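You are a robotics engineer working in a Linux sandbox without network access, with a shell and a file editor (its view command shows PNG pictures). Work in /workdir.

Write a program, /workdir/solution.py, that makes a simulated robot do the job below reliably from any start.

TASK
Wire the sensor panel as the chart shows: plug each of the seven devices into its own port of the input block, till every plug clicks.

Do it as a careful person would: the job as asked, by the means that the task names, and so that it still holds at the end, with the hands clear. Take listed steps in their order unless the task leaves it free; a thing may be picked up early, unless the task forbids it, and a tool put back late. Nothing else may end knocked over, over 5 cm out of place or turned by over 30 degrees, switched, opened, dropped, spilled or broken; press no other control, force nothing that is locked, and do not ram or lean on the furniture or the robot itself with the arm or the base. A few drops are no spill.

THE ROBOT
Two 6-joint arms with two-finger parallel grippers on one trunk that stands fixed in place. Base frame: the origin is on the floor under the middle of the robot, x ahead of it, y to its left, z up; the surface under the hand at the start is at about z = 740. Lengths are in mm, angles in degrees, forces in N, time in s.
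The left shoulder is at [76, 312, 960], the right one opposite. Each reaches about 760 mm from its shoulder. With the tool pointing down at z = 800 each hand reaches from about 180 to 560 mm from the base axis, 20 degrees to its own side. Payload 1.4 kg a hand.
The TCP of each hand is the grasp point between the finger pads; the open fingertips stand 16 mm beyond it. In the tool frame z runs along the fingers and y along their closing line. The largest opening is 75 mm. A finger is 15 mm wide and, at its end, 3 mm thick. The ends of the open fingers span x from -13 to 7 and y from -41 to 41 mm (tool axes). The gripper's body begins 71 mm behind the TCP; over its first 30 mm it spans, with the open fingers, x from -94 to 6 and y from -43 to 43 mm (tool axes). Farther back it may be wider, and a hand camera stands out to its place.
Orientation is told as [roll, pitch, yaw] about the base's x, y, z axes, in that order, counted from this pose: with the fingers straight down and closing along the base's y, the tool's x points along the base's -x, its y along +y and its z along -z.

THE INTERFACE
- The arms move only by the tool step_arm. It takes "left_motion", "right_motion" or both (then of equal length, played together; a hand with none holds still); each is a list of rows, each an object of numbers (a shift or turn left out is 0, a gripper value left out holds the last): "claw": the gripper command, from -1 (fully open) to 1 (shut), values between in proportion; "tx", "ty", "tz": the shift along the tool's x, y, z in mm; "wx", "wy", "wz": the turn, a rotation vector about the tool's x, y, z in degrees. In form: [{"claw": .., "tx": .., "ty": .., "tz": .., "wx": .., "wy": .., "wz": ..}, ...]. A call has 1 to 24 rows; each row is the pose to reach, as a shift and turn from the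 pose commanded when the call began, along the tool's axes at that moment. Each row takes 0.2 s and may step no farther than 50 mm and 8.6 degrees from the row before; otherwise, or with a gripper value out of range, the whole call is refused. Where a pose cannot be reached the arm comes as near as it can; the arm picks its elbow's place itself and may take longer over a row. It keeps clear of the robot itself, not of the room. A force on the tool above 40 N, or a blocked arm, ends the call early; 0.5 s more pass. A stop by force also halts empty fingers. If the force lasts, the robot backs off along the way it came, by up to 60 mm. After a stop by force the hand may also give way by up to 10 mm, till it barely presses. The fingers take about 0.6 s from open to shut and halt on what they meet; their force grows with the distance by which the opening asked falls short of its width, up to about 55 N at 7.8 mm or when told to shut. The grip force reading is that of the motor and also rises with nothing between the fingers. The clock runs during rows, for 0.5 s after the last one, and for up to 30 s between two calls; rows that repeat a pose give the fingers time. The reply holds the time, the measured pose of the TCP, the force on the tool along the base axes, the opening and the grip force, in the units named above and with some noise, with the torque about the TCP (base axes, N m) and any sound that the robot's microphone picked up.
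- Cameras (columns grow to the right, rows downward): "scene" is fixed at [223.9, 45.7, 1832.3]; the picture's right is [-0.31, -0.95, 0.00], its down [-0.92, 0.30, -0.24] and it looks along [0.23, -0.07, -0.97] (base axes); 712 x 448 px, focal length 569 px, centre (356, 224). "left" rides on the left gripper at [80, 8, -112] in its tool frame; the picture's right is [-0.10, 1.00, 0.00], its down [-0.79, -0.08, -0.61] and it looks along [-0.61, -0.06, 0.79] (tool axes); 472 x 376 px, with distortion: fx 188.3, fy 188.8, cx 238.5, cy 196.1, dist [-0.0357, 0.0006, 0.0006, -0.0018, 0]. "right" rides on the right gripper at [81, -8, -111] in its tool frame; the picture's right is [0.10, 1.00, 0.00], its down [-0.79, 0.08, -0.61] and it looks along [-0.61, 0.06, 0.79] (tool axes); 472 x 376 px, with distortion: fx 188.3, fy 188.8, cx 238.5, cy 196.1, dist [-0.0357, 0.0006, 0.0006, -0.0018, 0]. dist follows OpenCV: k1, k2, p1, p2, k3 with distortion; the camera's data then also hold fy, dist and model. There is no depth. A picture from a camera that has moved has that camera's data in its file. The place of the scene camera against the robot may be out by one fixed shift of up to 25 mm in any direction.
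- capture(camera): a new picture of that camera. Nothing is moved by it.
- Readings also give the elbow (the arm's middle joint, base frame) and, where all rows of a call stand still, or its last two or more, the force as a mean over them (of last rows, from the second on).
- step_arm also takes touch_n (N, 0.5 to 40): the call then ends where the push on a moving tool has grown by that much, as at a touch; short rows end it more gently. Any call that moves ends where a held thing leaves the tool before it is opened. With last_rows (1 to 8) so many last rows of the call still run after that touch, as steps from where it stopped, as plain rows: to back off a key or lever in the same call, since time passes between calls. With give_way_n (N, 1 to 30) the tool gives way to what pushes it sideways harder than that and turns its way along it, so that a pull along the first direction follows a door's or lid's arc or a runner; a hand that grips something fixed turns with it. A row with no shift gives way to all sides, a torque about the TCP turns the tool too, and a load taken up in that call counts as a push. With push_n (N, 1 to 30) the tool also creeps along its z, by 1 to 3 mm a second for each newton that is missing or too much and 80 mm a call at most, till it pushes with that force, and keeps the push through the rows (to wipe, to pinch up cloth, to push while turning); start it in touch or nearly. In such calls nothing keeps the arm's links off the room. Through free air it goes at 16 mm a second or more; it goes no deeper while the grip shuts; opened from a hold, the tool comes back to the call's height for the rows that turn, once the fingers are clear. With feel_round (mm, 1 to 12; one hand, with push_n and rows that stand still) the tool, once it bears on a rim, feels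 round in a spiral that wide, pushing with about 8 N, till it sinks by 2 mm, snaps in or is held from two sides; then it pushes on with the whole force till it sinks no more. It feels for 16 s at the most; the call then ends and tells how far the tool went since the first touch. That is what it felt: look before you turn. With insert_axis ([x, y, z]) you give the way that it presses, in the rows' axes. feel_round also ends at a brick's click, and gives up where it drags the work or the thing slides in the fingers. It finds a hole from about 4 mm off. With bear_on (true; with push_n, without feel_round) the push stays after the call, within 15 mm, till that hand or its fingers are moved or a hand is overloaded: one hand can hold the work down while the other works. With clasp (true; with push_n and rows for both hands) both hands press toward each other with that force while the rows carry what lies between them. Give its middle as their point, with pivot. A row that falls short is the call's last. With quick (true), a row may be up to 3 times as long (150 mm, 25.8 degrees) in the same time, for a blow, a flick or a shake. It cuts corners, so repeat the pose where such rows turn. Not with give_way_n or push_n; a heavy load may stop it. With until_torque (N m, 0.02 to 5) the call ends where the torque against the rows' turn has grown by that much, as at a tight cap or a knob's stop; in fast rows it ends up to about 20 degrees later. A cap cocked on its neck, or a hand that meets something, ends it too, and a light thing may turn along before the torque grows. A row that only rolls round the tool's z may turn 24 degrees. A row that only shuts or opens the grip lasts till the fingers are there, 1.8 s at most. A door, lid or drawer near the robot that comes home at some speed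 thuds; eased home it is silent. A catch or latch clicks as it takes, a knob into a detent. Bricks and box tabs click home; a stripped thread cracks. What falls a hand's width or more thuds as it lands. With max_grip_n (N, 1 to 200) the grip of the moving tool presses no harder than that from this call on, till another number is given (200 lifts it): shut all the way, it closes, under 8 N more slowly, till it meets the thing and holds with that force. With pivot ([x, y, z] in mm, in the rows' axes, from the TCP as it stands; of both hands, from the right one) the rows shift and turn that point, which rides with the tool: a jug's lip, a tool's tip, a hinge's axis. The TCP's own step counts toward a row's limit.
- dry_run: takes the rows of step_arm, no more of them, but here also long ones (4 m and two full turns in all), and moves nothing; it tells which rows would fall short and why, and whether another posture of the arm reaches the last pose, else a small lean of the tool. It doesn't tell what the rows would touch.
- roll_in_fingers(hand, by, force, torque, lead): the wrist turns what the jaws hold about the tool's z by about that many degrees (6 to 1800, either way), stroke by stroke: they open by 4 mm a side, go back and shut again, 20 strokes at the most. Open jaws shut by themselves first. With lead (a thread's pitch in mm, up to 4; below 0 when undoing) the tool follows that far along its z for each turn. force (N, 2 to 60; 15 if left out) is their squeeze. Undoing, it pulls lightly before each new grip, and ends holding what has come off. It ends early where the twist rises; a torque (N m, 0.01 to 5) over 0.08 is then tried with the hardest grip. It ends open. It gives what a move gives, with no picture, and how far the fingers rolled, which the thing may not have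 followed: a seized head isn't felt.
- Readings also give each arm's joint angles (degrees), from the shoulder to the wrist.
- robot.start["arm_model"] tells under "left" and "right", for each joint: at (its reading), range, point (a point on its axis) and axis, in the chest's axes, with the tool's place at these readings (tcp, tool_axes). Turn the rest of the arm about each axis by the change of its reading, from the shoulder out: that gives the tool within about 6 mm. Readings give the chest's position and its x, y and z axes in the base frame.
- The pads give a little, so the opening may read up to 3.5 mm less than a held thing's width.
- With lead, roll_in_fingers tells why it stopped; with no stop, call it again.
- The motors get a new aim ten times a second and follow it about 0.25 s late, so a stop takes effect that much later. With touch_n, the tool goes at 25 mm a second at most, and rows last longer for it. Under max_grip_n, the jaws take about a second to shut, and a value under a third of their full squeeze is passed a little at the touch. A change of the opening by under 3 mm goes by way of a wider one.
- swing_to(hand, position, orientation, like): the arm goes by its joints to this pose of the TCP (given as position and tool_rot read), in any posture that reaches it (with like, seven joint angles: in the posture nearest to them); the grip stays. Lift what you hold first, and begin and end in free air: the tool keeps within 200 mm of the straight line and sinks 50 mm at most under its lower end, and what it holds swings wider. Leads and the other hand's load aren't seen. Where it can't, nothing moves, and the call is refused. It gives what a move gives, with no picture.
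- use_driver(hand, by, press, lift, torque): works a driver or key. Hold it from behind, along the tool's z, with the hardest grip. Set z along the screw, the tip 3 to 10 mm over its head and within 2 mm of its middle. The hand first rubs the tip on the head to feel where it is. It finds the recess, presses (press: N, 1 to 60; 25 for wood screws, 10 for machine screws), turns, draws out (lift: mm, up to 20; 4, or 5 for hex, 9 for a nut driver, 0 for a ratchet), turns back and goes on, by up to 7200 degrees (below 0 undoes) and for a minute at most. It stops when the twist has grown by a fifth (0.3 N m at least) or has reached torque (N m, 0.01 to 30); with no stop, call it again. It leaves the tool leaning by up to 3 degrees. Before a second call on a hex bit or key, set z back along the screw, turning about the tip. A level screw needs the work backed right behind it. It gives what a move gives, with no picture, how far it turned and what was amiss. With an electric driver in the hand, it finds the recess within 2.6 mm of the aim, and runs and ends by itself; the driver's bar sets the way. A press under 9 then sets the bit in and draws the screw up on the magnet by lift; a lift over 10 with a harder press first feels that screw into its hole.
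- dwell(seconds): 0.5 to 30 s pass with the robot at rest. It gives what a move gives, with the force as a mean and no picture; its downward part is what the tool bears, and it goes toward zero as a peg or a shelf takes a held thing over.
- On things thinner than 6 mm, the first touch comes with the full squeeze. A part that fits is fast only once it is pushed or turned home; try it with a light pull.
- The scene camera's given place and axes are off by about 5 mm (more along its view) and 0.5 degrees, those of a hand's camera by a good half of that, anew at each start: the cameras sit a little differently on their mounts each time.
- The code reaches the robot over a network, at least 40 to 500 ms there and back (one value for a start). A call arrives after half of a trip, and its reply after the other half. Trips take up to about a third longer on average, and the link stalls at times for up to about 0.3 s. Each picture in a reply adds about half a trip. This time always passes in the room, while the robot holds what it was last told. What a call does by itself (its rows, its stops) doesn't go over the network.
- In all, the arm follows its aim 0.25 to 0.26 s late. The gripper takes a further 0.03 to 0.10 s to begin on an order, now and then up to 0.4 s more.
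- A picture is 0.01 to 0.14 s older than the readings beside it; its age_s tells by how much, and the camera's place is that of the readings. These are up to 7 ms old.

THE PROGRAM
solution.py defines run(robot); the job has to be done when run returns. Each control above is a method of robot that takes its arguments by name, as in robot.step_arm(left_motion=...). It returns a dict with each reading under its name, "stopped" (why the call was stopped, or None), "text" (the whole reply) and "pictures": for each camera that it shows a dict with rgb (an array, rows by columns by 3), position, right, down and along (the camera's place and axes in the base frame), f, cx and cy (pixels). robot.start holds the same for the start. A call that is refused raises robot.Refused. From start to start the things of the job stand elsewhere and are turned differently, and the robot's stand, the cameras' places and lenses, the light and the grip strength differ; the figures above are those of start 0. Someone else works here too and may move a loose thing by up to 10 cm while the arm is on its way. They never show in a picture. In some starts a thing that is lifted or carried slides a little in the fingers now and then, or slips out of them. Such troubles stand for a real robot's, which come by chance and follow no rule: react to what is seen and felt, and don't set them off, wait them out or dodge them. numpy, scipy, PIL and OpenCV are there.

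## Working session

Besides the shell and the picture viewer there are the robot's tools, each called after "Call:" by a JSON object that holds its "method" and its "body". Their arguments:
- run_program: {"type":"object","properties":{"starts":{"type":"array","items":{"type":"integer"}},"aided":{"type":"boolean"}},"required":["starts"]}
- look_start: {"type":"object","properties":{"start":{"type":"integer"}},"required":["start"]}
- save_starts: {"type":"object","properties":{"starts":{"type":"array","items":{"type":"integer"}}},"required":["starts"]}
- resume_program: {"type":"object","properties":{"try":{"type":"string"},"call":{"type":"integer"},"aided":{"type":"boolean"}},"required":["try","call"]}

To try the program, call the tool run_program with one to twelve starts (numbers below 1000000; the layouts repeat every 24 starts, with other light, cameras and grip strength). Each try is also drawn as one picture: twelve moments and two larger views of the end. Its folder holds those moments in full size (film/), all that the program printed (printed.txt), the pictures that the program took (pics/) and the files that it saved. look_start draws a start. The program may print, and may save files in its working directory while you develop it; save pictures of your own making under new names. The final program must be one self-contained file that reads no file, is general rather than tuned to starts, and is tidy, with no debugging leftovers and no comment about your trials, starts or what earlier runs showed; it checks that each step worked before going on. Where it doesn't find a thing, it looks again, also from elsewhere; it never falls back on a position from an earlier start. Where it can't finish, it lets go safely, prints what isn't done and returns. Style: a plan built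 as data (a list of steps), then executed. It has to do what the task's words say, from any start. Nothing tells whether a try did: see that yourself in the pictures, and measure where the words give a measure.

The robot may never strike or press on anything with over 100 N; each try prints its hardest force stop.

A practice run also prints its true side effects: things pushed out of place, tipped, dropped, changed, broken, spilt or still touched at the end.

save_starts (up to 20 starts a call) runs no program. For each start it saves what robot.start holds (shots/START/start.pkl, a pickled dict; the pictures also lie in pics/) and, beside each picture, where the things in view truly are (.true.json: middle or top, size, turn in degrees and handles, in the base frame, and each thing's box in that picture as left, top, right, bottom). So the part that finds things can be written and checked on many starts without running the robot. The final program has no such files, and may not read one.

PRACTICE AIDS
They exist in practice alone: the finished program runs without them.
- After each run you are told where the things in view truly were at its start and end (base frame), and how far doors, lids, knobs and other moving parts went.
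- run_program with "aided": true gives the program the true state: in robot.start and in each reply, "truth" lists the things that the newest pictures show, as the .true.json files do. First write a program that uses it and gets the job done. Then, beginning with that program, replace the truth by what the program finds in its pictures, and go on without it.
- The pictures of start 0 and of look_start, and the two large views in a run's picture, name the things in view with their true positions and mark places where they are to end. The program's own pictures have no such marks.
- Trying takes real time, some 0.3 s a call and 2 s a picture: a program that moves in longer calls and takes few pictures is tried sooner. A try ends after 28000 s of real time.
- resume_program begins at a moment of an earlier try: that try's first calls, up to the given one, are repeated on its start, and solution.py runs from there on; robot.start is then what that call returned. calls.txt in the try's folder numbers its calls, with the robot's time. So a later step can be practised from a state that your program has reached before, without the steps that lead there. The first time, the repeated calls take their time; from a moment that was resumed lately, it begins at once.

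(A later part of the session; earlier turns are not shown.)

```bash
cd /workdir && cat src/j_actions.py
```

```text
# ---------------------------------------------------------------- the job

class Setback(Exception):
    """An attempt has failed; the step starts again from what the pictures show."""


# Places to look from, for the left hand (the right one mirrors them): yaw, tilt, position.
REST, FIRST_REST = (0, 0, (-200, 430, 230)), (0, 0, (-200, 312, 230))
FIRST_VIEWS = [(45, -5, (-40, 140, 200)), (90, -20, (10, 130, 170)), (0, 10, (-40, 80, 150)), (-40, 40, (-40, 170, 130)),
               (20, 0, (-80, 100, 220)), (60, -10, (0, 60, 210))]
SURVEY = [(-10, 25, (-110, 260, 185)), (70, -20, (-120, 260, 185)), (95, -20, (50, 260, 185)), (-60, 15, (10, 290, 185))]
ARCH_VIEWS = [(-15, 35, (-140, 140, 205))]


def link(links, a, others):
    """The best evidence that a cable joins this plug or socket to one of the others."""
    return max([0.0] + [links.get(pair, 0.0) for b in others for pair in ((a, b), (b, a))])


def free_end(socket, plugs, links):
    """Of these plugs the one, if any, whose cable leads to the socket."""
    tail = standing(socket).at(PLUG_LENGTH)
    ties = {plug: link(links, plug, [socket]) - 0.7 * link(links, plug, plugs) + 0.3 * plug.score - cdist([tail], plug.cable).min() / 300
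            for plug in plugs if np.linalg.norm(plug.at(PLUG_LENGTH) - tail) < CABLE_LENGTH}
    note('ties', [(p.at(33).round(), round(t, 2)) for p, t in ties.items()]) #DEV
    return [plug for plug in ties if ties[plug] == max(ties.values()) and ties[plug] > -0.25]


def free_leads(plugs, links, sockets):
    """Those of the plugs whose lead has no end in a socket; those whose other end is in sight, if there are any."""
    plugs = [plug for plug in plugs if link(links, plug, sockets) <= max(0.3, link(links, plug, plugs))]
    return [plug for plug in plugs if link(links, plug, plugs) > 0.2] or plugs


def station(arm, yaw, tilt, position):
    return pose(tool_axes(arm.sign * yaw, tilt), np.multiply(position, [1, arm.sign, 1]))


class Job:

    def __init__(self, robot):
        self.arms = {side: Arm(robot, side) for side in ('left', 'right')}
        self.bench = Bench()
        self.views = []

    # ---- getting about

    def look(self, arm):
        return arm.look(self.bench.plugged)

    def go(self, arm, goal, gap=None, held=None, strain=None, speed=1.0):
        """Takes the hand round the obstacles to the goal. Tells whether it got there."""
        balls = laden_balls(held) if held else hand_balls(max(gap or 0, 2 * round(arm.gap / 2)))
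        path = route(arm, self.bench, goal, balls, strain)
        arrived = path is not None and not arm.follow(path, gap, speed)['cut']
        if held and arm.gap < 1.5:
            raise Setback('the lead has slipped out of the fingers')
        return arrived

    def settle(self, arm, goal, point, allowed, tries=3):
        """Creeps up to the goal, until a point of the tool is off by less than `allowed` (along x, y and z of the tool's heading)."""
        across = unit(goal[:3, 1] * [1, 1, 0])
        for left in range(tries, -1, -1):
            off = np.array([np.cross(across, UP), across, UP]) @ (placed(arm.tool(), point) - placed(goal, point))
            note('settle', off) #DEV
            if (np.abs(off) < allowed).all() or not left:
                return off
            arm.line(goal, speed=0.3)

    def rest(self, side):
        arm = self.arms[side]
        goal = station(arm, *(REST if arm.sightings else FIRST_REST))
        if apart(arm.tool(), goal)[0] > 80:
            self.bench.arrange()
            if not self.go(arm, goal):
                arm.follow([arm.joints_for(goal, arm.rest)])
        return apart(arm.tool(), goal)[0] < 100

    def find_panel(self, side):
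        """Learns where the panel is for this arm, and where the fingers are for its camera."""
        arm, views = self.arms[side], []
        for place in FIRST_VIEWS:
            q = arm.joints_for(station(arm, *place), arm.rest)
            if q is None:
                continue
            arm.follow([q], MAX_GAP)
            if not arm.sightings:
                view = arm.snapshot()
                T, share, _ = find_panel(view, TABLE_Z)
                note('first lock', share, inv(T @ inv(view.told))[:3, 3]) #DEV
                if share < 0.6:
                    continue
                panel = view.told @ inv(T)
                turn = math.degrees(math.atan2(panel[1, 0], panel[0, 0]))
                arm.base = inv(pose(rot(UP, turn), [*panel[:2, 3], TABLE_Z]))
            views.append(self.look(arm))
            if len(arm.sightings) >= 4:
                break
        self.bench.note_table([view for view in views if view.locked])
        return len(arm.sightings) >= 2 and arm.find_fingers(views)

    def survey(self, arm, colours, places):
        """Looks over this arm's side of the table. Gives the loose plugs, and for each the evidence of where its cable ends."""
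        bench = self.bench
        bench.arrange()
        if apart(arm.tool(), station(arm, *places[-1]))[0] < apart(arm.tool(), station(arm, *places[0]))[0]:
            places = places[::-1]
        self.views = []
        for place in places:
            if self.go(arm, station(arm, *place), 0.0):
                self.views.append(self.look(arm))
        bench.note_table(self.views)
        area = Bench.CELLS[bench.top & (arm.sign * Bench.CELLS[..., 1] > -40)][:, :2]
        bench.loose[arm.sign], links = [], {}
        for colour in colours:
            plugs = find_plugs(self.views, colour, area, [standing(socket) for socket in bench.plugged])
            sockets = [socket for socket in bench.plugged if colour_of(socket) == colour and not any(socket in pair for pair in bench.arches)]
            ends, names = plugs + [standing(socket) for socket in sockets], plugs + sockets
            for name, plug in zip(names, ends):
                endings, loose_end = trace_cable(self.views, plug, ends)
                links.update({(name, names[number]): evidence for number, (evidence, _) in endings.items()})
                plug.cable = max(endings.values(), key=lambda ending: ending[0], default=loose_end)[1]
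            bench.loose[arm.sign] += plugs
        number = {plug: i for i, plug in enumerate(bench.loose[arm.sign])} #DEV
        note('survey', [(i, p.colour[0], round(p.score, 2), *p.at(33).round().astype(int), round(bearing_of(p.axis)), round(rise_of(p.axis))) for p, i in number.items()], {(number.get(a, a), number.get(b, b)): round(float(v), 2) for (a, b), v in links.items()}) #DEV
        keep_scene(self, arm) #DEV
        return bench.loose[arm.sign], links

    # ---- handling a plug

    def choose(self, arm, plugs):
        """A plug and the best grip on it. Far leads go first."""
        choices = []
        for plug in plugs:
            self.bench.arrange(but=plug)
            best = None
            for grips in (low_grips, top_grips, turned_grips, cable_grips):
                if grips is low_grips and ALWAYS_REGRIP: continue #DEV
                best = best_grip(arm, self.bench, grips(plug), best.cost if best else 50) or best
            choices += [(best.cost - 5 * plug.score - plug.tip[0] / 30, plug, best)] if best else []
        note('choices', [(p.at(33)[:2].round(), g.way, round(g.cost, 1)) for _, p, g in choices]) #DEV
        if not choices:
            raise Setback('no plug can be taken')
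        note('chosen', min(choices, key=lambda choice: choice[0])[2].way) #DEV
        return min(choices, key=lambda choice: choice[0])[1:]

    def refit(self, arm, plug, grip, earlier_views):
        """Looks at the plug again, and gives the grip as it has to be now."""
        view = self.look(arm)
        if earlier_views:
            seen = fit_plug(earlier_views + [view] * 3, plug, 2.5, 6)
        else:
            seen = slide_plug(view, plug, unit([plug.axis, np.cross(plug.axis, UP)]), [3.0, 3.0], turn=6.0)
        note('refit', seen.at(30) - plug.at(30), round(bearing_of(seen.axis) - bearing_of(plug.axis)), round(rise_of(seen.axis)), round(seen.score, 2), round(plug_score([view], seen), 2)) #DEV
        if plug_score([view], seen) < 0.2:
            if grip.plug is plug:
                raise Setback('the plug is not where it was')
            return grip
        R = Rotation.align_vectors([seen.axis], [plug.axis])[0].as_matrix()
        change = pose(R, seen.tip - R @ plug.tip) if grip.plug is plug else np.eye(4)
        plug.tip, plug.axis = seen.tip, seen.axis
        return replace(grip, tool=change @ grip.tool)

    def pick(self, arm, plug, grip):
        """Takes the plug and lifts it. Gives its pose in the tool's frame."""
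        bench = self.bench
        bench.arrange()
        bench.failed_grips.append(grip.tool)
        if not self.go(arm, shifted(grip.tool, ABOVE_PLUG * UP), grip.gap):
            raise Setback('the way to the plug is blocked')
        grip = self.refit(arm, plug, grip, self.views)
        arm.line(shifted(grip.tool, 14 * UP), speed=0.4)
        grip = self.refit(arm, plug, grip, [])
        self.settle(arm, shifted(grip.tool, 12 * UP), PAD, [2.5, 2.5, 6], 2)
        self.touch_down(arm, grip.tool)
        held = self.between_fingers(arm, grip, 2.0 * (grip.plug is plug))
        if arm.tool()[2, 3] > grip.tool[2, 3] + 6.5:
            raise Setback('a finger stands on something')
        self.close_and_lift(arm)
        if grip.plug is plug:
            held = self.check_hold(arm, held)
        elif arm.gap < 1.5:
            raise Setback('the cable is not in the fingers')
        bench.failed_grips.pop()
        bench.lift(plug)
        return held

    def touch_down(self, arm, goal, gap=None, speed=0.2):
        """Lowers the hand to the goal, or till it bears on something."""
        height = math.inf
        for deeper in (2, 6, 11):
            arm.line(shifted(goal, -deeper * UP), gap=gap, speed=speed, free=False)
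            before, height = height, arm.tool()[2, 3]
            if height < goal[2, 3] + 1.5 or height > before - 0.5:
                break

    def between_fingers(self, arm, grip, doubt):
        """Looks at the plug between the open fingers. Gives the pose in the tool's frame that it will have when they close."""
        view, plug = self.look(arm), grip.plug
        note('at grip, tool off', arm.tool()[:3, 3] - grip.tool[:3, 3]) #DEV
        if doubt:
            seen = slide_plug(view, plug, unit([plug.axis, np.cross(plug.axis, UP)]), [doubt, 2.0], turn=doubt)
            plug = seen if seen.score > 0.2 else plug
        lying = moved(plug, inv(arm.tool()))
        axis = unit(lying.axis * [1, 0, 1])
        held = Plug(plug.colour, lying.at(grip.back) * [1, 0, 1] + grip.back * axis, axis)
        note('held back', round((held.tip - PAD) @ axis, 1), 'deep', round(np.cross(axis, held.tip - PAD)[1], 1), 'side', lying.at(grip.back)[1].round(1), 'lean', round(math.degrees(math.atan2(axis[0], axis[2]))), 'score', round(plug.score, 2)) #DEV
        truth('lying', arm, held) #DEV
        return held

    def close_and_lift(self, arm):
        arm.send([arm.leaning(arm.tool(), PAD, -1.5 * UP)] * 3, 0)
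        arm.line(shifted(arm.tool(), 30 * UP), speed=0.5, gap=0)

    def regrip(self, arm, held, socket, strain):
        """Lays the held plug on the table, keeps it between the loosened fingers while the wrist is lowered, and grips it anew."""
        plug = regrip_place(arm, self.bench, held, socket)
        if plug is None:
            raise Setback('there is no room to change the grip')
        back = (held.tip - PAD) @ held.axis
        first = grip_on(plug, back, max(slope_in_hand(held)[0], LOW_SLOPE + 5), 0, 0, HOLD_GAP).tool
        if not self.go(arm, shifted(first, 22 * UP), held=held, strain=strain, speed=0.6):
            raise Setback('the way to the table is blocked')
        self.look(arm)
        note('regrip from lean', round(slope_in_hand(held)[0])) #DEV
        truth('carried', arm, held) #DEV
        self.touch_down(arm, first)
        arm.grip(CAGE_GAP)
        for _ in range(3):
            grip = grip_on(plug, GRIP_BACK, LOW_SLOPE, 0, 0, CAGE_GAP)
            self.touch_down(arm, grip.tool, speed=0.5)
            held = self.between_fingers(arm, grip, 7.0)
            plug = moved(held, arm.tool())
            plug = Plug(plug.colour, plug.tip * [1, 1, 0] + REST_HEIGHT * UP, grip.plug.axis)
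            if fits_socket(held, 4.0):
                break
        self.close_and_lift(arm)
        return self.check_hold(arm, held)

    def check_hold(self, arm, held):
        """Looks how far the plug has slid along its axis; fails if it is not in the fingers."""
        view = self.look(arm)
        T = view.T @ inv(arm.mount)
        seen = moved(slide_plug(view, moved(held, T), (T[:3, :3] @ held.axis)[None], [5.0]), inv(T))
        note('hold gap', arm.gap, 'slide', round((seen.tip - held.tip) @ held.axis, 1), 'score', round(seen.score, 2), 'tip', seen.tip) #DEV
        truth('hold', arm, seen) #DEV
        if not 10 < arm.gap < 18.5:
            raise Setback('the plug is not in the fingers')
        return seen if seen.score > 0.25 else held

    def lay_out(self, arm, held, socket):
        """Lets the lead's free end dangle, and sets it down where the way to the socket will leave it easy to take."""
        watch('picked', self, arm) #DEV
        goal = hang_pose(arm, self.bench, held, socket)
        if goal is not None and self.go(arm, goal, held=held):
            watch('hung', self, arm) #DEV
            arm.line(shifted(goal, -75 * UP), speed=0.2)
            watch('sunk', self, arm) #DEV

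    def insert(self, arm, held, socket, strain):
        """Carries the held plug to the socket and pushes it home. Tells whether it clicked."""
        bench, mouth = self.bench, SOCKETS[socket]
        for yaw in best_yaws(arm, bench, held, socket)[:3]:
            if self.go(arm, upright(held, yaw, mouth + ABOVE_SOCKET * UP), held=held, strain=strain, speed=0.6):
                break
        else:
            raise Setback('the way to the socket is blocked')

        watch('hover', self, arm) #DEV

        def tip():
            return rot(UP, -yaw) @ (placed(arm.tool(), held.tip) - mouth)
        arm.clicked = False
        for ahead in (-3, -7.5, -12, 1.5):      # the camera can't tell how far ahead the tip is
            held = self.check_hold(arm, held)
            if not fits_socket(held, 8.0):
                break
            goal = upright(held, yaw, mouth + ahead * heading(yaw))
            arm.line(shifted(goal, 6 * UP), speed=0.3)
            self.look(arm)
            self.settle(arm, shifted(goal, 6 * UP), held.tip, [1.8, 1.0, 4])
            note('before', socket, 'yaw', yaw, 'ahead', ahead, 'tip', tip()) #DEV
            truth('before', arm, held, True) #DEV
            arm.line(shifted(goal, -12 * UP), speed=0.08, free=False)
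            self.look(arm)
            note('lowered tip', tip(), 'axis', rot(UP, -yaw) @ arm.tool()[:3, :3] @ held.axis) #DEV
            truth('lowered', arm, held) #DEV
            entered = tip()[2] < -1.8 and abs(tip()[1]) < 3.5 and -13 < tip()[0] < 5
            if (entered or np.hypot(*tip()[:2]) < 2.5) and self.push_home(arm, held, yaw, mouth, entered):
                bench.plugged.append(socket)
                arm.grip(RELEASE_GAP)
                arm.line(backed_off(arm.tool(), yaw), speed=0.5)
                return True
            arm.line(shifted(arm.tool(), (14 - tip()[2]) * UP), speed=0.3, free=False)
        arm.line(shifted(arm.tool(), 20 * UP), speed=0.5)
        return False

    def push_home(self, arm, held, yaw, mouth, entered):
        """Pushes till the plug clicks; one that may sit askew in the fingers is tilted about its tip meanwhile.
        Tells whether it then stands a light pull."""
        tip = np.array([*mouth[:2], placed(arm.tool(), held.tip)[2]])
        askew = math.degrees((placed(arm.tool(), held.tip) - tip) @ heading(yaw) / GRIP_BACK)
        held = replace(held, tip=placed(inv(arm.tool()), tip))
        first = float(np.clip(0.7 * askew, -15, 0))
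        for force, give in ((18, first), (24, first - 6), (24, first - 12), (24, first - 18), (24, min(first + 6, 3)))[:5 if entered else 2]:
            if not arm.clicked:
                reply = arm.ease_through([arm.leaning(upright(held, yaw, tip - 5 * UP, give), held.tip, -force * UP)], 8)
                note('pressed', force, round(give), 'F', reply[arm.side + '_ft_force'], 'tip', placed(arm.tool(), held.tip) - tip, arm.clicked) #DEV
                truth('pressed', arm, held, True) #DEV
                if reply['cut']:
                    break
        arm.relax()
        if not arm.clicked:
            return False
        pushed = arm.tool()
        arm.ease_through([arm.leaning(pushed, held.tip, 7 * UP)], 4)
        rise = arm.tool()[2, 3] - pushed[2, 3]
        note('pulled, rise', round(rise, 1)) #DEV
        arm.relax()
        arm.clicked = rise < 8
        return arm.clicked

    def lay_down(self, arm, held, socket, strain):
        """Puts the held plug on the table; `socket` holds the lead's other end, if any does."""
        goal = lay_down_pose(arm, self.bench, held, socket)
        path = None if goal is None else route(arm, self.bench, shifted(goal, 25 * UP), laden_balls(held), strain)
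        if path is not None and not arm.follow(path, speed=0.6)['cut']:
            arm.line(goal, speed=0.3, free=False)

    def let_go(self, arm):
        arm.grip(OPEN_GAP)
        arm.line(shifted(arm.tool(), 45 * UP), speed=0.5)

    def plug_in(self, socket, mate):
        """Plugs a lead into the socket: the one that hangs from the socket `mate` if that is plugged, else a free one."""
        side = 'left' if SOCKETS[socket][1] > 0 else 'right'
        arm, bench, colour = self.arms[side], self.bench, colour_of(socket)
        tethered = mate in bench.plugged
        if socket in PORTS and not tethered: return False #DEV
        colours = {colour_of(device) for device, port in WIRING if SOCKETS[device][1] * arm.sign > 0 and port not in bench.plugged}
        self.rest('left' if side == 'right' else 'right')
        for attempt in range(6):
            held, holder = None, mate if tethered else None

            def strain(T):
                span = np.linalg.norm(placed(T, held.at(PLUG_LENGTH)) - standing(mate).at(PLUG_LENGTH))
                return (max(span - TETHER + 30, 0) / 10) ** 2 if tethered else 0.0
            try:
                plugs, links = self.survey(arm, sorted(colours), SURVEY + ARCH_VIEWS * tethered)
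                wanted = [plug for plug in plugs if plug.colour == colour]
                wanted = free_end(mate, wanted, links) if tethered else free_leads(wanted, links, bench.plugged)
                plug, grip = self.choose(arm, wanted)
                held = self.pick(arm, plug, grip)
                if grip.then == 'lay down':
                    raise Setback('the plug lies awkwardly')
                for again in range(3):
                    if again or grip.then == 'regrip' or not fits_socket(held, 6.0):
                        held = self.regrip(arm, held, holder, strain)
                    if not tethered:
                        self.lay_out(arm, held, socket)
                    if self.insert(arm, held, socket, strain):
                        if tethered:
                            bench.arches[mate, socket] = arch(standing(mate), standing(socket))
                        return True
                    note('NO CLICK') #DEV
                raise Setback('the plug does not click')
            except Setback as setback:
                note('SETBACK', socket, setback) #DEV
                if held is not None and arm.gap > 1.5:
                    self.lay_down(arm, held, holder, strain)
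                self.let_go(arm)
        return False


def make_plan():
    plan = [(step, side) for step in (Job.rest,) for side in ('left', 'right')]
    plan += [(step, side) for side in ('left', 'right') for step in (Job.find_panel, Job.rest)]
    for device, port in WIRING:
        plan += [(Job.plug_in, device, port), (Job.plug_in, port, device)]
    return plan + [(Job.rest, side) for side in ('left', 'right')]


def run(robot):
    job = Job(robot)
    for step, *arguments in make_plan():
        note('=== STEP', step.__name__, arguments) #DEV
        if not step(job, *arguments):
            print('Not done:', step.__name__, *arguments)
            if step is Job.find_panel:
                return
```

```bash
cd /workdir && cat src/h_bench.py src/i_planning.py
```

```text
# ---------------------------------------------------------------- what stands in the way

SEATED_DEPTH, TETHER = 11.0, 240.0


def colour_of(socket):
    return {**DEVICES, **PORTS}[socket][2]


def standing(socket):
    return Plug(colour_of(socket), SOCKETS[socket] - SEATED_DEPTH * UP, -UP)


def arch(a, b):
    """The likely course of a cable from plug a to plug b."""
    s = np.linspace(0, 1, 40)[:, None]
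    ends = a.at(PLUG_LENGTH), b.at(PLUG_LENGTH)
    curves = [(1 - s) ** 3 * ends[0] + 3 * (1 - s) ** 2 * s * (ends[0] - pull * a.axis) + 3 * (1 - s) * s ** 2 * (ends[1] - pull * b.axis)
              + s ** 3 * ends[1] for pull in range(20, 200, 15)]
    return min(curves, key=lambda curve: abs(np.linalg.norm(np.diff(curve, axis=0), axis=1).sum() - CABLE_LENGTH))


class Bench:
    """The table as last seen: the panel, the plugs and cables, and tall things such as the chart."""

    CELL = 4.0
    XS, YS = np.arange(-320, 400, CELL), np.arange(-600, 601, CELL)
    CELLS = grid(XS, YS, [0]).reshape(len(XS), len(YS), 3)
    ON_PANEL = (np.abs(CELLS[..., :2]) < np.add(PLATE, 12)).all(2)

    def __init__(self):
        self.plugged = []
        self.arches = {}
        self.loose = {1: [], -1: []}
        self.failed_grips = []
        self.seen_bare = np.zeros(self.ON_PANEL.shape, bool)
        self.note_table([])
        self.arrange()

    def note_table(self, views):
        """Whatever is beyond the panel and has never shown the table's blue counts as a tall thing."""
        for view in views:
            uv = view.project(self.CELLS)
            self.seen_bare |= (sample(view.channel['yellow'], uv) < view.table_tone / 2) & view.shows(uv)
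        bare = cv2.morphologyEx(self.seen_bare.astype(np.uint8), cv2.MORPH_OPEN, np.ones((2, 2)), borderValue=0)
        self.top = cv2.morphologyEx(bare | self.ON_PANEL, cv2.MORPH_CLOSE, np.ones((9, 9))) > 0
        tall = (~self.top & (self.CELLS[..., 0] > PLATE[0] + 45)).astype(np.uint8)
        self.from_tall = self.CELL * (cv2.distanceTransform(1 - tall, cv2.DIST_L2, 5) - cv2.distanceTransform(tall, cv2.DIST_L2, 5))
        self.from_edge = self.CELL * cv2.distanceTransform((self.top & ~self.ON_PANEL).astype(np.uint8), cv2.DIST_L2, 5)

    def lookup(self, plan, points):
        return sample(plan, (points[..., 1::-1] - [self.YS[0], self.XS[0]]) / self.CELL)

    def arrange(self, but=None):
        """Gathers the obstacles, leaving out one plug and its cable."""
        def tree(parts):
            return cKDTree(np.vstack([[0, 0, -500], *parts]))
        backs, loose = np.arange(6, 50, 5.0), [plug for plug in self.loose[1] + self.loose[-1] if plug is not but]
        cables = np.vstack([[0, 0, -500], *[plug.cable for plug in loose], *self.arches.values()])
        if but is not None:
            cables = cables[cdist(cables, but.cable[:22]).min(1) > 7]
        self.fixed = tree([standing(socket).at(backs) for socket in self.plugged] + [centre - 7 * UP for centre in [*SOCKETS.values(), CAP]])
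        self.movable, self.bendable = tree([plug.at(backs) for plug in loose]), tree([cables])

    def lift(self, plug):
        """Forgets a plug that the hand has taken, with the rest of its lead."""
        for side, plugs in self.loose.items():
            self.loose[side] = [other for other in plugs if other is not plug and np.linalg.norm(other.at(PLUG_LENGTH) - plug.cable[-1]) > 8]
        self.arrange()

    def room(self, poses, balls):
        """For each pose of these balls: their distance from fixed things, from loose plugs and from cables (up to 20 mm)."""
        poses, nearest = np.array(poses), np.full((3, len(poses)), 20.0)
        for radius in np.unique(balls[:, 3]):
            some = balls[balls[:, 3] == radius, :3]
            points = (some @ poses[:, :3, :3].transpose(0, 2, 1) + poses[:, None, :3, 3]).reshape(-1, 3)
            fingertip = np.tile((some[:, 2] > 0) & (radius == 0), len(poses))      # these may graze
            fixed, movable, bendable = (tree.query(points, distance_upper_bound=radius + 29)[0] for tree in (self.fixed, self.movable, self.bendable))
            from_tall = self.lookup(self.from_tall, points)
            fixed = np.min([np.minimum(points[:, 2], PANEL.distance(points)) + 6 * fingertip, fixed - 8.5 + 3 * fingertip,
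                            np.maximum(from_tall, (points[:, 2] - 70 + 2 * from_tall) / 2.2) - 6, TABLE_HALF_WIDTH - np.abs(points[:, 1])], 0)
            distances = np.array([fixed, movable - 8, bendable - CABLE_RADIUS]) - radius
            nearest = np.minimum(nearest, distances.reshape(3, len(poses), -1).min(2))
        return nearest.T

    def crowding(self, poses, balls, margins):
        """For each pose a cost that grows as the balls come nearer than the margins; about 10 at a touch."""
        short = np.maximum(1 - self.room(poses, balls) / margins, 0)
        return (np.minimum(short, [99, 2, 1.5]) ** 2) @ [16.0, 5.0, 1.5]


# ---------------------------------------------------------------- choosing grips and ways

OPEN_GAP, NARROW_GAP, CAGE_GAP, HOLD_GAP, RELEASE_GAP = 32.0, 24.0, 17.5, 14.0, 28.0
GRIP_BACK, LOW_SLOPE = 33.0, 60.0       # the best grip: pads so far behind the tip, fingers so steep to the plug
ABOVE_PLUG, ABOVE_SOCKET = 45.0, 22.0
HANG_RADIUS, HANG_HEIGHT = 250.0, 345.0      # of a lead's free end about the socket of its other end


@dataclass
class Grip:
    plug: Plug              # for a grip on the cable: a plug in line with the cable at that place
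    back: float             # how far behind the plug's tip the pads are
    tool: np.ndarray
    gap: float = OPEN_GAP
    cost: float = 0.0
    then: str = 'insert'        # or 'regrip', or 'lay down'
    way: object = None #DEV


def moved(plug, T):
    return Plug(plug.colour, placed(T, plug.tip), T[:3, :3] @ plug.axis, plug.score)


def laden_balls(held):
    backs = np.arange(5, PLUG_LENGTH, 8)
    return np.vstack([hand_balls(HOLD_GAP), np.c_[held.at(backs), plug_radius(backs) - 3]])


def grip_on(plug, back, lean, roll, skew, gap):
    """`lean` lies between fingers and plug, with the camera on the nose's side; `roll` is about the plug, `skew` across it."""
    closing = rot(plug.axis, roll) @ unit(np.cross(plug.axis, UP))
    over = np.cross(closing, plug.axis)
    c, s = math.cos(math.radians(lean)), math.sin(math.radians(lean))
    R = rot(over, skew) @ np.stack([s * plug.axis + c * over, closing, c * plug.axis - s * over], 1)
    fingertips = hand_balls(gap)[hand_balls(gap)[:, 2] > 12, :3]
    lowest = plug.at(back)[2] + ((fingertips - PAD) @ R[2]).min()
    return Grip(plug, back, pose(R, plug.at(back) + np.clip(-lowest, -2.5, 2.5) * over - R @ PAD), gap)


def slope_in_hand(held):
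    """The slope of the fingers when the held plug is level, and their skew: 180 if the camera is on the cable's side."""
    turned = held.axis[0] < 0
    return math.degrees(math.atan2(*(-held.axis if turned else held.axis)[[0, 2]])), 180 * turned


def fits_socket(held, slack):
    """Whether the pads are within so many millimetres of their best place along the plug."""
    return abs((held.tip - PAD) @ held.axis - GRIP_BACK) < slack


def low_grips(plug):
    """Grips that leave the hand clear of the panel when the plug points down."""
    ideal = float(np.clip(59 + 0.6 * rise_of(plug.axis), 48, 62))
    for lean, roll, skew, gap in grid([ideal, min(ideal + 4, 63), ideal - 4], [0, -8, 8], [0, -10, 10], [OPEN_GAP, NARROW_GAP]):
        grip = grip_on(plug, GRIP_BACK, lean, roll, skew, gap)
        grip.cost = ((lean - ideal) / 5) ** 2 + (roll / 7) ** 2 + (skew / 10) ** 2 + 2 * (gap < OPEN_GAP) + (rise_of(plug.axis) / 10) ** 2
        grip.way = np.array([lean, roll, skew, gap]).round() #DEV
        yield grip


def top_grips(plug, back=GRIP_BACK, gaps=(OPEN_GAP, NARROW_GAP, 20.0), turned=0, cost=4.0, then='regrip'):
    """Grips from above. They need little room, but are not fit for a socket."""
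    for slope, roll, skew, gap in grid([70, 85, 100, 120], [0, -15, 15, -35, 35], [0, -20, 20], gaps):
        grip = grip_on(plug, back, slope + rise_of(plug.axis) * (-1 if turned else 1), roll, turned + skew, gap)
        grip.cost, grip.then = cost + ((slope - 80) / 22) ** 2 + (roll / 12) ** 2 + (skew / 14) ** 2 + (OPEN_GAP - gap) / 5, then
        grip.way = np.array([slope, roll, turned + skew, gap, back]).round() #DEV
        yield grip


def turned_grips(plug):
    """Grips from above for a plug that points away from the robot."""
    return top_grips(plug, turned=180, cost=12.0, then='lay down')


def cable_grips(plug):
    for i, turned in itertools.product(range(2, min(len(plug.cable) - 2, 20), 3), (0, 180)):
        back, axis = PLUG_LENGTH + CABLE_STEP * i, unit(plug.cable[i - 2] - plug.cable[i + 2])
        if abs(axis[2]) < 0.85:
            yield from top_grips(Plug(plug.colour, plug.cable[i] + back * axis, axis), back, [NARROW_GAP], turned, 20 + i / 2, 'lay down')


def best_grip(arm, bench, grips, limit):
    """The cheapest of these grips that the arm reaches and that costs less than the limit, or None."""
    grips, best = [grip for grip in grips if grip.cost < limit], None
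    for gap in {grip.gap for grip in grips}:
        some = [grip for grip in grips if grip.gap == gap]
        costs = np.max([bench.crowding([shifted(grip.tool, height * UP) for grip in some], hand_balls(opening), [5, 6, 4])
                        for height, opening in ((0, gap), (0, HOLD_GAP + 4), (20, gap))], 0)
        for grip, cost in zip(some, costs):
            grip.cost += cost + 6 * sum(math.exp(-np.hypot(*np.divide(apart(T, grip.tool), [12, 20])) ** 2) for T in bench.failed_grips)
    for grip in sorted(grips, key=lambda grip: grip.cost)[:70]:
        if grip.cost > limit:
            break
        q = arm.joints_for(grip.tool, arm.rest)
        if q is not None:
            grip.cost += (max(60 - q[2], 0) / 12) ** 2
            if grip.cost < limit and arm.joints_for(shifted(grip.tool, ABOVE_PLUG * UP), q) is not None:
                best, limit = grip, grip.cost
    return best


def spots_on_table(arm, socket, twists=(42,), reaches=(130,)):
    """Where a plug might be laid: middles, headings and costs. If `socket` holds the lead's other end, the cable comes
    down at `reaches` from it and goes on from there, turned by `twists`."""
    if socket is None:
        x, y, pointing = grid(np.arange(-110, 120, 32), np.arange(230, 331, 33), [225, 255, 285]).T
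        return np.c_[x, arm.sign * y, 0 * x], arm.sign * pointing, ((pointing - 270) / 60) ** 2
    bearing, twist, reach = grid(np.arange(39, 160, 6), twists, reaches).T
    pointing = arm.sign * (bearing + twist)
    middles = SOCKETS[socket] + reach[:, None] * heading(arm.sign * bearing) + 61 * heading(pointing)
    return middles, pointing, ((bearing - 87) / 35) ** 2 + ((twist - 30) / 60) ** 2 + np.abs(reach - 125) / 20


def free_places(arm, bench, held, spots, ways, margins):
    """(cost, plug) for those spots where the table is free, cheapest first. `ways` (slope, skew) are grips that need room."""
    middles, pointing, costs = spots
    middles, axes = middles * [1, 1, 0] + REST_HEIGHT * UP, heading(pointing)
    spine = middles[:, None] + np.array([-20, 0, 25, 50])[:, None] * axes[:, None]
    for spare, weight in ((bench.lookup(bench.from_edge, spine) - 10, 12), (bench.movable.query(spine)[0] - 12, 12), (bench.bendable.query(spine)[0], 4)):
        costs = costs + weight * np.maximum(1 - spare.min(1) / 30, 0) ** 2
    plugs = [Plug(held.colour, middle + GRIP_BACK * axis, axis) for middle, axis in zip(middles, axes)]
    tools = [[grip_on(plug, GRIP_BACK, slope, 0, skew, OPEN_GAP).tool for plug in plugs] for slope, skew in ways]
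    costs = costs + np.max([bench.crowding(poses, hand_balls(NARROW_GAP), margins) for poses in tools], 0)
    places = []
    for index in np.argsort(costs):
        q = arm.joints_for(tools[0][index], arm.rest, margin=6.0)
        if q is not None and all(arm.joints_for(shifted(poses[index], 30 * UP), q, margin=6.0) is not None for poses in tools):
            places.append((costs[index] + (max(65 - q[2], 0) / 12) ** 2, plugs[index]))
        if len(places) == 25 or len(places) > 10 and costs[index] > min(places, key=lambda place: place[0])[0] + 3 and len(ways) > 1:
            break
    return sorted(places, key=lambda place: place[0])


def nearest_place(arm, held, places):
    now = moved(held, arm.tool())
    cost, plug = min(places, key=lambda place: place[0] + np.linalg.norm(place[1].tip - now.tip) / 100, default=(0, None))
    if plug: note('place', plug.at(33).round(), round(bearing_of(plug.axis)), round(cost, 1)) #DEV
    return plug


def lay_down_pose(arm, bench, held, socket=None):
    """The tool's pose that puts the held plug where it can be taken from above, or None."""
    slope, skew = slope_in_hand(held)
    slope, back = float(np.clip(slope, 75, 100)), (held.tip - PAD) @ held.axis
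    plug = nearest_place(arm, held, free_places(arm, bench, held, spots_on_table(arm, socket), [(slope, skew), (80, 0)], [12, 16, 4]))
    if plug is None:
        return None
    poses = [shifted(grip_on(plug, back, slope, 0, skew, OPEN_GAP).tool, height * UP) for height in (2, 10, 20, 35, 50)]
    return next((T for T in poses if bench.room([T], hand_balls(OPEN_GAP))[0, 0] > 2 and arm.joints_for(T, arm.rest) is not None), None)


def regrip_place(arm, bench, held, socket=None):
    """A place for the held plug that leaves room to lower the wrist over it, or None."""
    spots = spots_on_table(arm, socket, twists=np.arange(-45, 76, 20), reaches=(120, 140))
    ways = [(LOW_SLOPE, 0), (max(slope_in_hand(held)[0], LOW_SLOPE + 5), 0)]
    return nearest_place(arm, held, free_places(arm, bench, held, spots, ways, [9, 12, 4]))


def hang_pose(arm, bench, held, socket):
    """The tool's pose that lets the lead's free end dangle beyond the place where it is to lie, or None."""
    for cost, plug in free_places(arm, bench, held, spots_on_table(arm, socket), [(70, 0)], [12, 16, 4]):
        for radius, give in itertools.product((HANG_RADIUS, HANG_RADIUS - 45), (0, -20, -40, -60)):
            over = SOCKETS[socket] + radius * unit((plug.at(GRIP_BACK) - SOCKETS[socket]) * [1, 1, 0])
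            R = upright(held, -10 * arm.sign, over, give)[:3, :3]
            tail = over * [1, 1, 0] + [-25 + 0.3 * give, 0, HANG_HEIGHT]
            T = pose(R, tail - R @ held.at(PLUG_LENGTH))
            q = arm.joints_for(T, arm.rest, margin=12.0)
            if q is not None and arm.joints_for(shifted(T, -75 * UP), q, margin=8.0) is not None:
                note('hang for', plug.at(33).round(), round(cost, 1), 'radius', radius, 'give', give, q.round()) #DEV
                return T
    return None


def upright(held, yaw, tip, give=0.0):
    """The tool's pose that points the held plug down at `tip`; `give` lowers the camera's side by so many degrees."""
    R = tool_axes(yaw, 60)
    R = rot(R[:, 1], -give) @ Rotation.align_vectors([-UP], [R @ held.axis])[0].as_matrix() @ R
    return pose(R, tip - R @ held.tip)


def backed_off(T, yaw):
    return shifted(T, 15 * UP - 35 * heading(yaw))


def best_yaws(arm, bench, held, socket):
    """The directions from which the hand can push the held plug into the socket, cheapest first."""
    seat, choices = standing(socket).tip, []
    for yaw in np.arange(-110, 111, 5.0):
        hover, pushed = upright(held, yaw, SOCKETS[socket] + ABOVE_SOCKET * UP), upright(held, yaw, seat, give=3)
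        q = arm.joints_for(pushed, arm.rest, margin=5.0)
        if q is not None and arm.joints_for(hover, q) is not None:
            leaving = [upright(held, yaw, seat), backed_off(upright(held, yaw, seat), yaw)]
            cost = bench.crowding([hover, pushed], hand_balls(HOLD_GAP), [9, 9, 14]).sum()
            cost += bench.crowding(leaving, hand_balls(RELEASE_GAP), [6, 6, 8]).max()
            choices.append((cost + ((yaw + 20 * arm.sign) / 60) ** 2, yaw))
    note('yaws', [(int(y), round(c, 1)) for c, y in sorted(choices)[:6]]) #DEV
    return [yaw for _, yaw in sorted(choices)]


def route(arm, bench, goal, balls, strain=None):
    """Joint waypoints to the goal: straight, or by way of a place over each end. `strain` prices the pull on a cable."""
    def leg(A, B):
        poses = glide(A, B, 22, 10)
        cost = bench.crowding(poses, balls, [14, 12, 16]) + (0 if strain is None else np.array([strain(T) for T in poses]))
        return apart(A, B)[0] / 60 + cost.sum()

    def ways_out(T):
        back = unit(np.cross(UP, T[:3, 1]))
        places = [shifted(T, height * UP + aside) for height in (0, 40, 85, 130, 175) if T[2, 3] + height < 290 or not height
                  for aside in (np.zeros(3), 60 * back, [-70, 0, 0], [-140, 0, 0])]
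        return [(leg(T, place), place) for place in places if arm.joints_for(place, arm.rest) is not None] or [(0, T)]

    def walk(stops):
        path = [arm.q]
        for A, B in zip(stops, stops[1:]):
            part = arm.straight(A, B, path[-1])
            if part is None:
                return None
            path += part
        return path[1:]

    start = arm.tool()
    best_cost, best = leg(start, goal), walk([start, goal])
    if best and best_cost < apart(start, goal)[0] / 60 + 1.5:
        return best
    best_cost = best_cost if best else math.inf
    pairs = [(a + b, apart(A, B)[0] / 60, A, B) for (a, A), (b, B) in itertools.product(ways_out(start), ways_out(goal))]
    for ends, length, A, B in sorted(pairs, key=lambda pair: pair[0] + pair[1])[:150]:
        if ends + length > best_cost:
            break
        cost = ends + leg(A, B)
        path = walk([start, A, B, goal]) if cost < best_cost - 0.3 else None
        if path:
            best_cost, best = cost, path
    note('route cost', round(best_cost, 1), 'length', round(apart(start, goal)[0] / 60, 1)) #DEV
    return best
```

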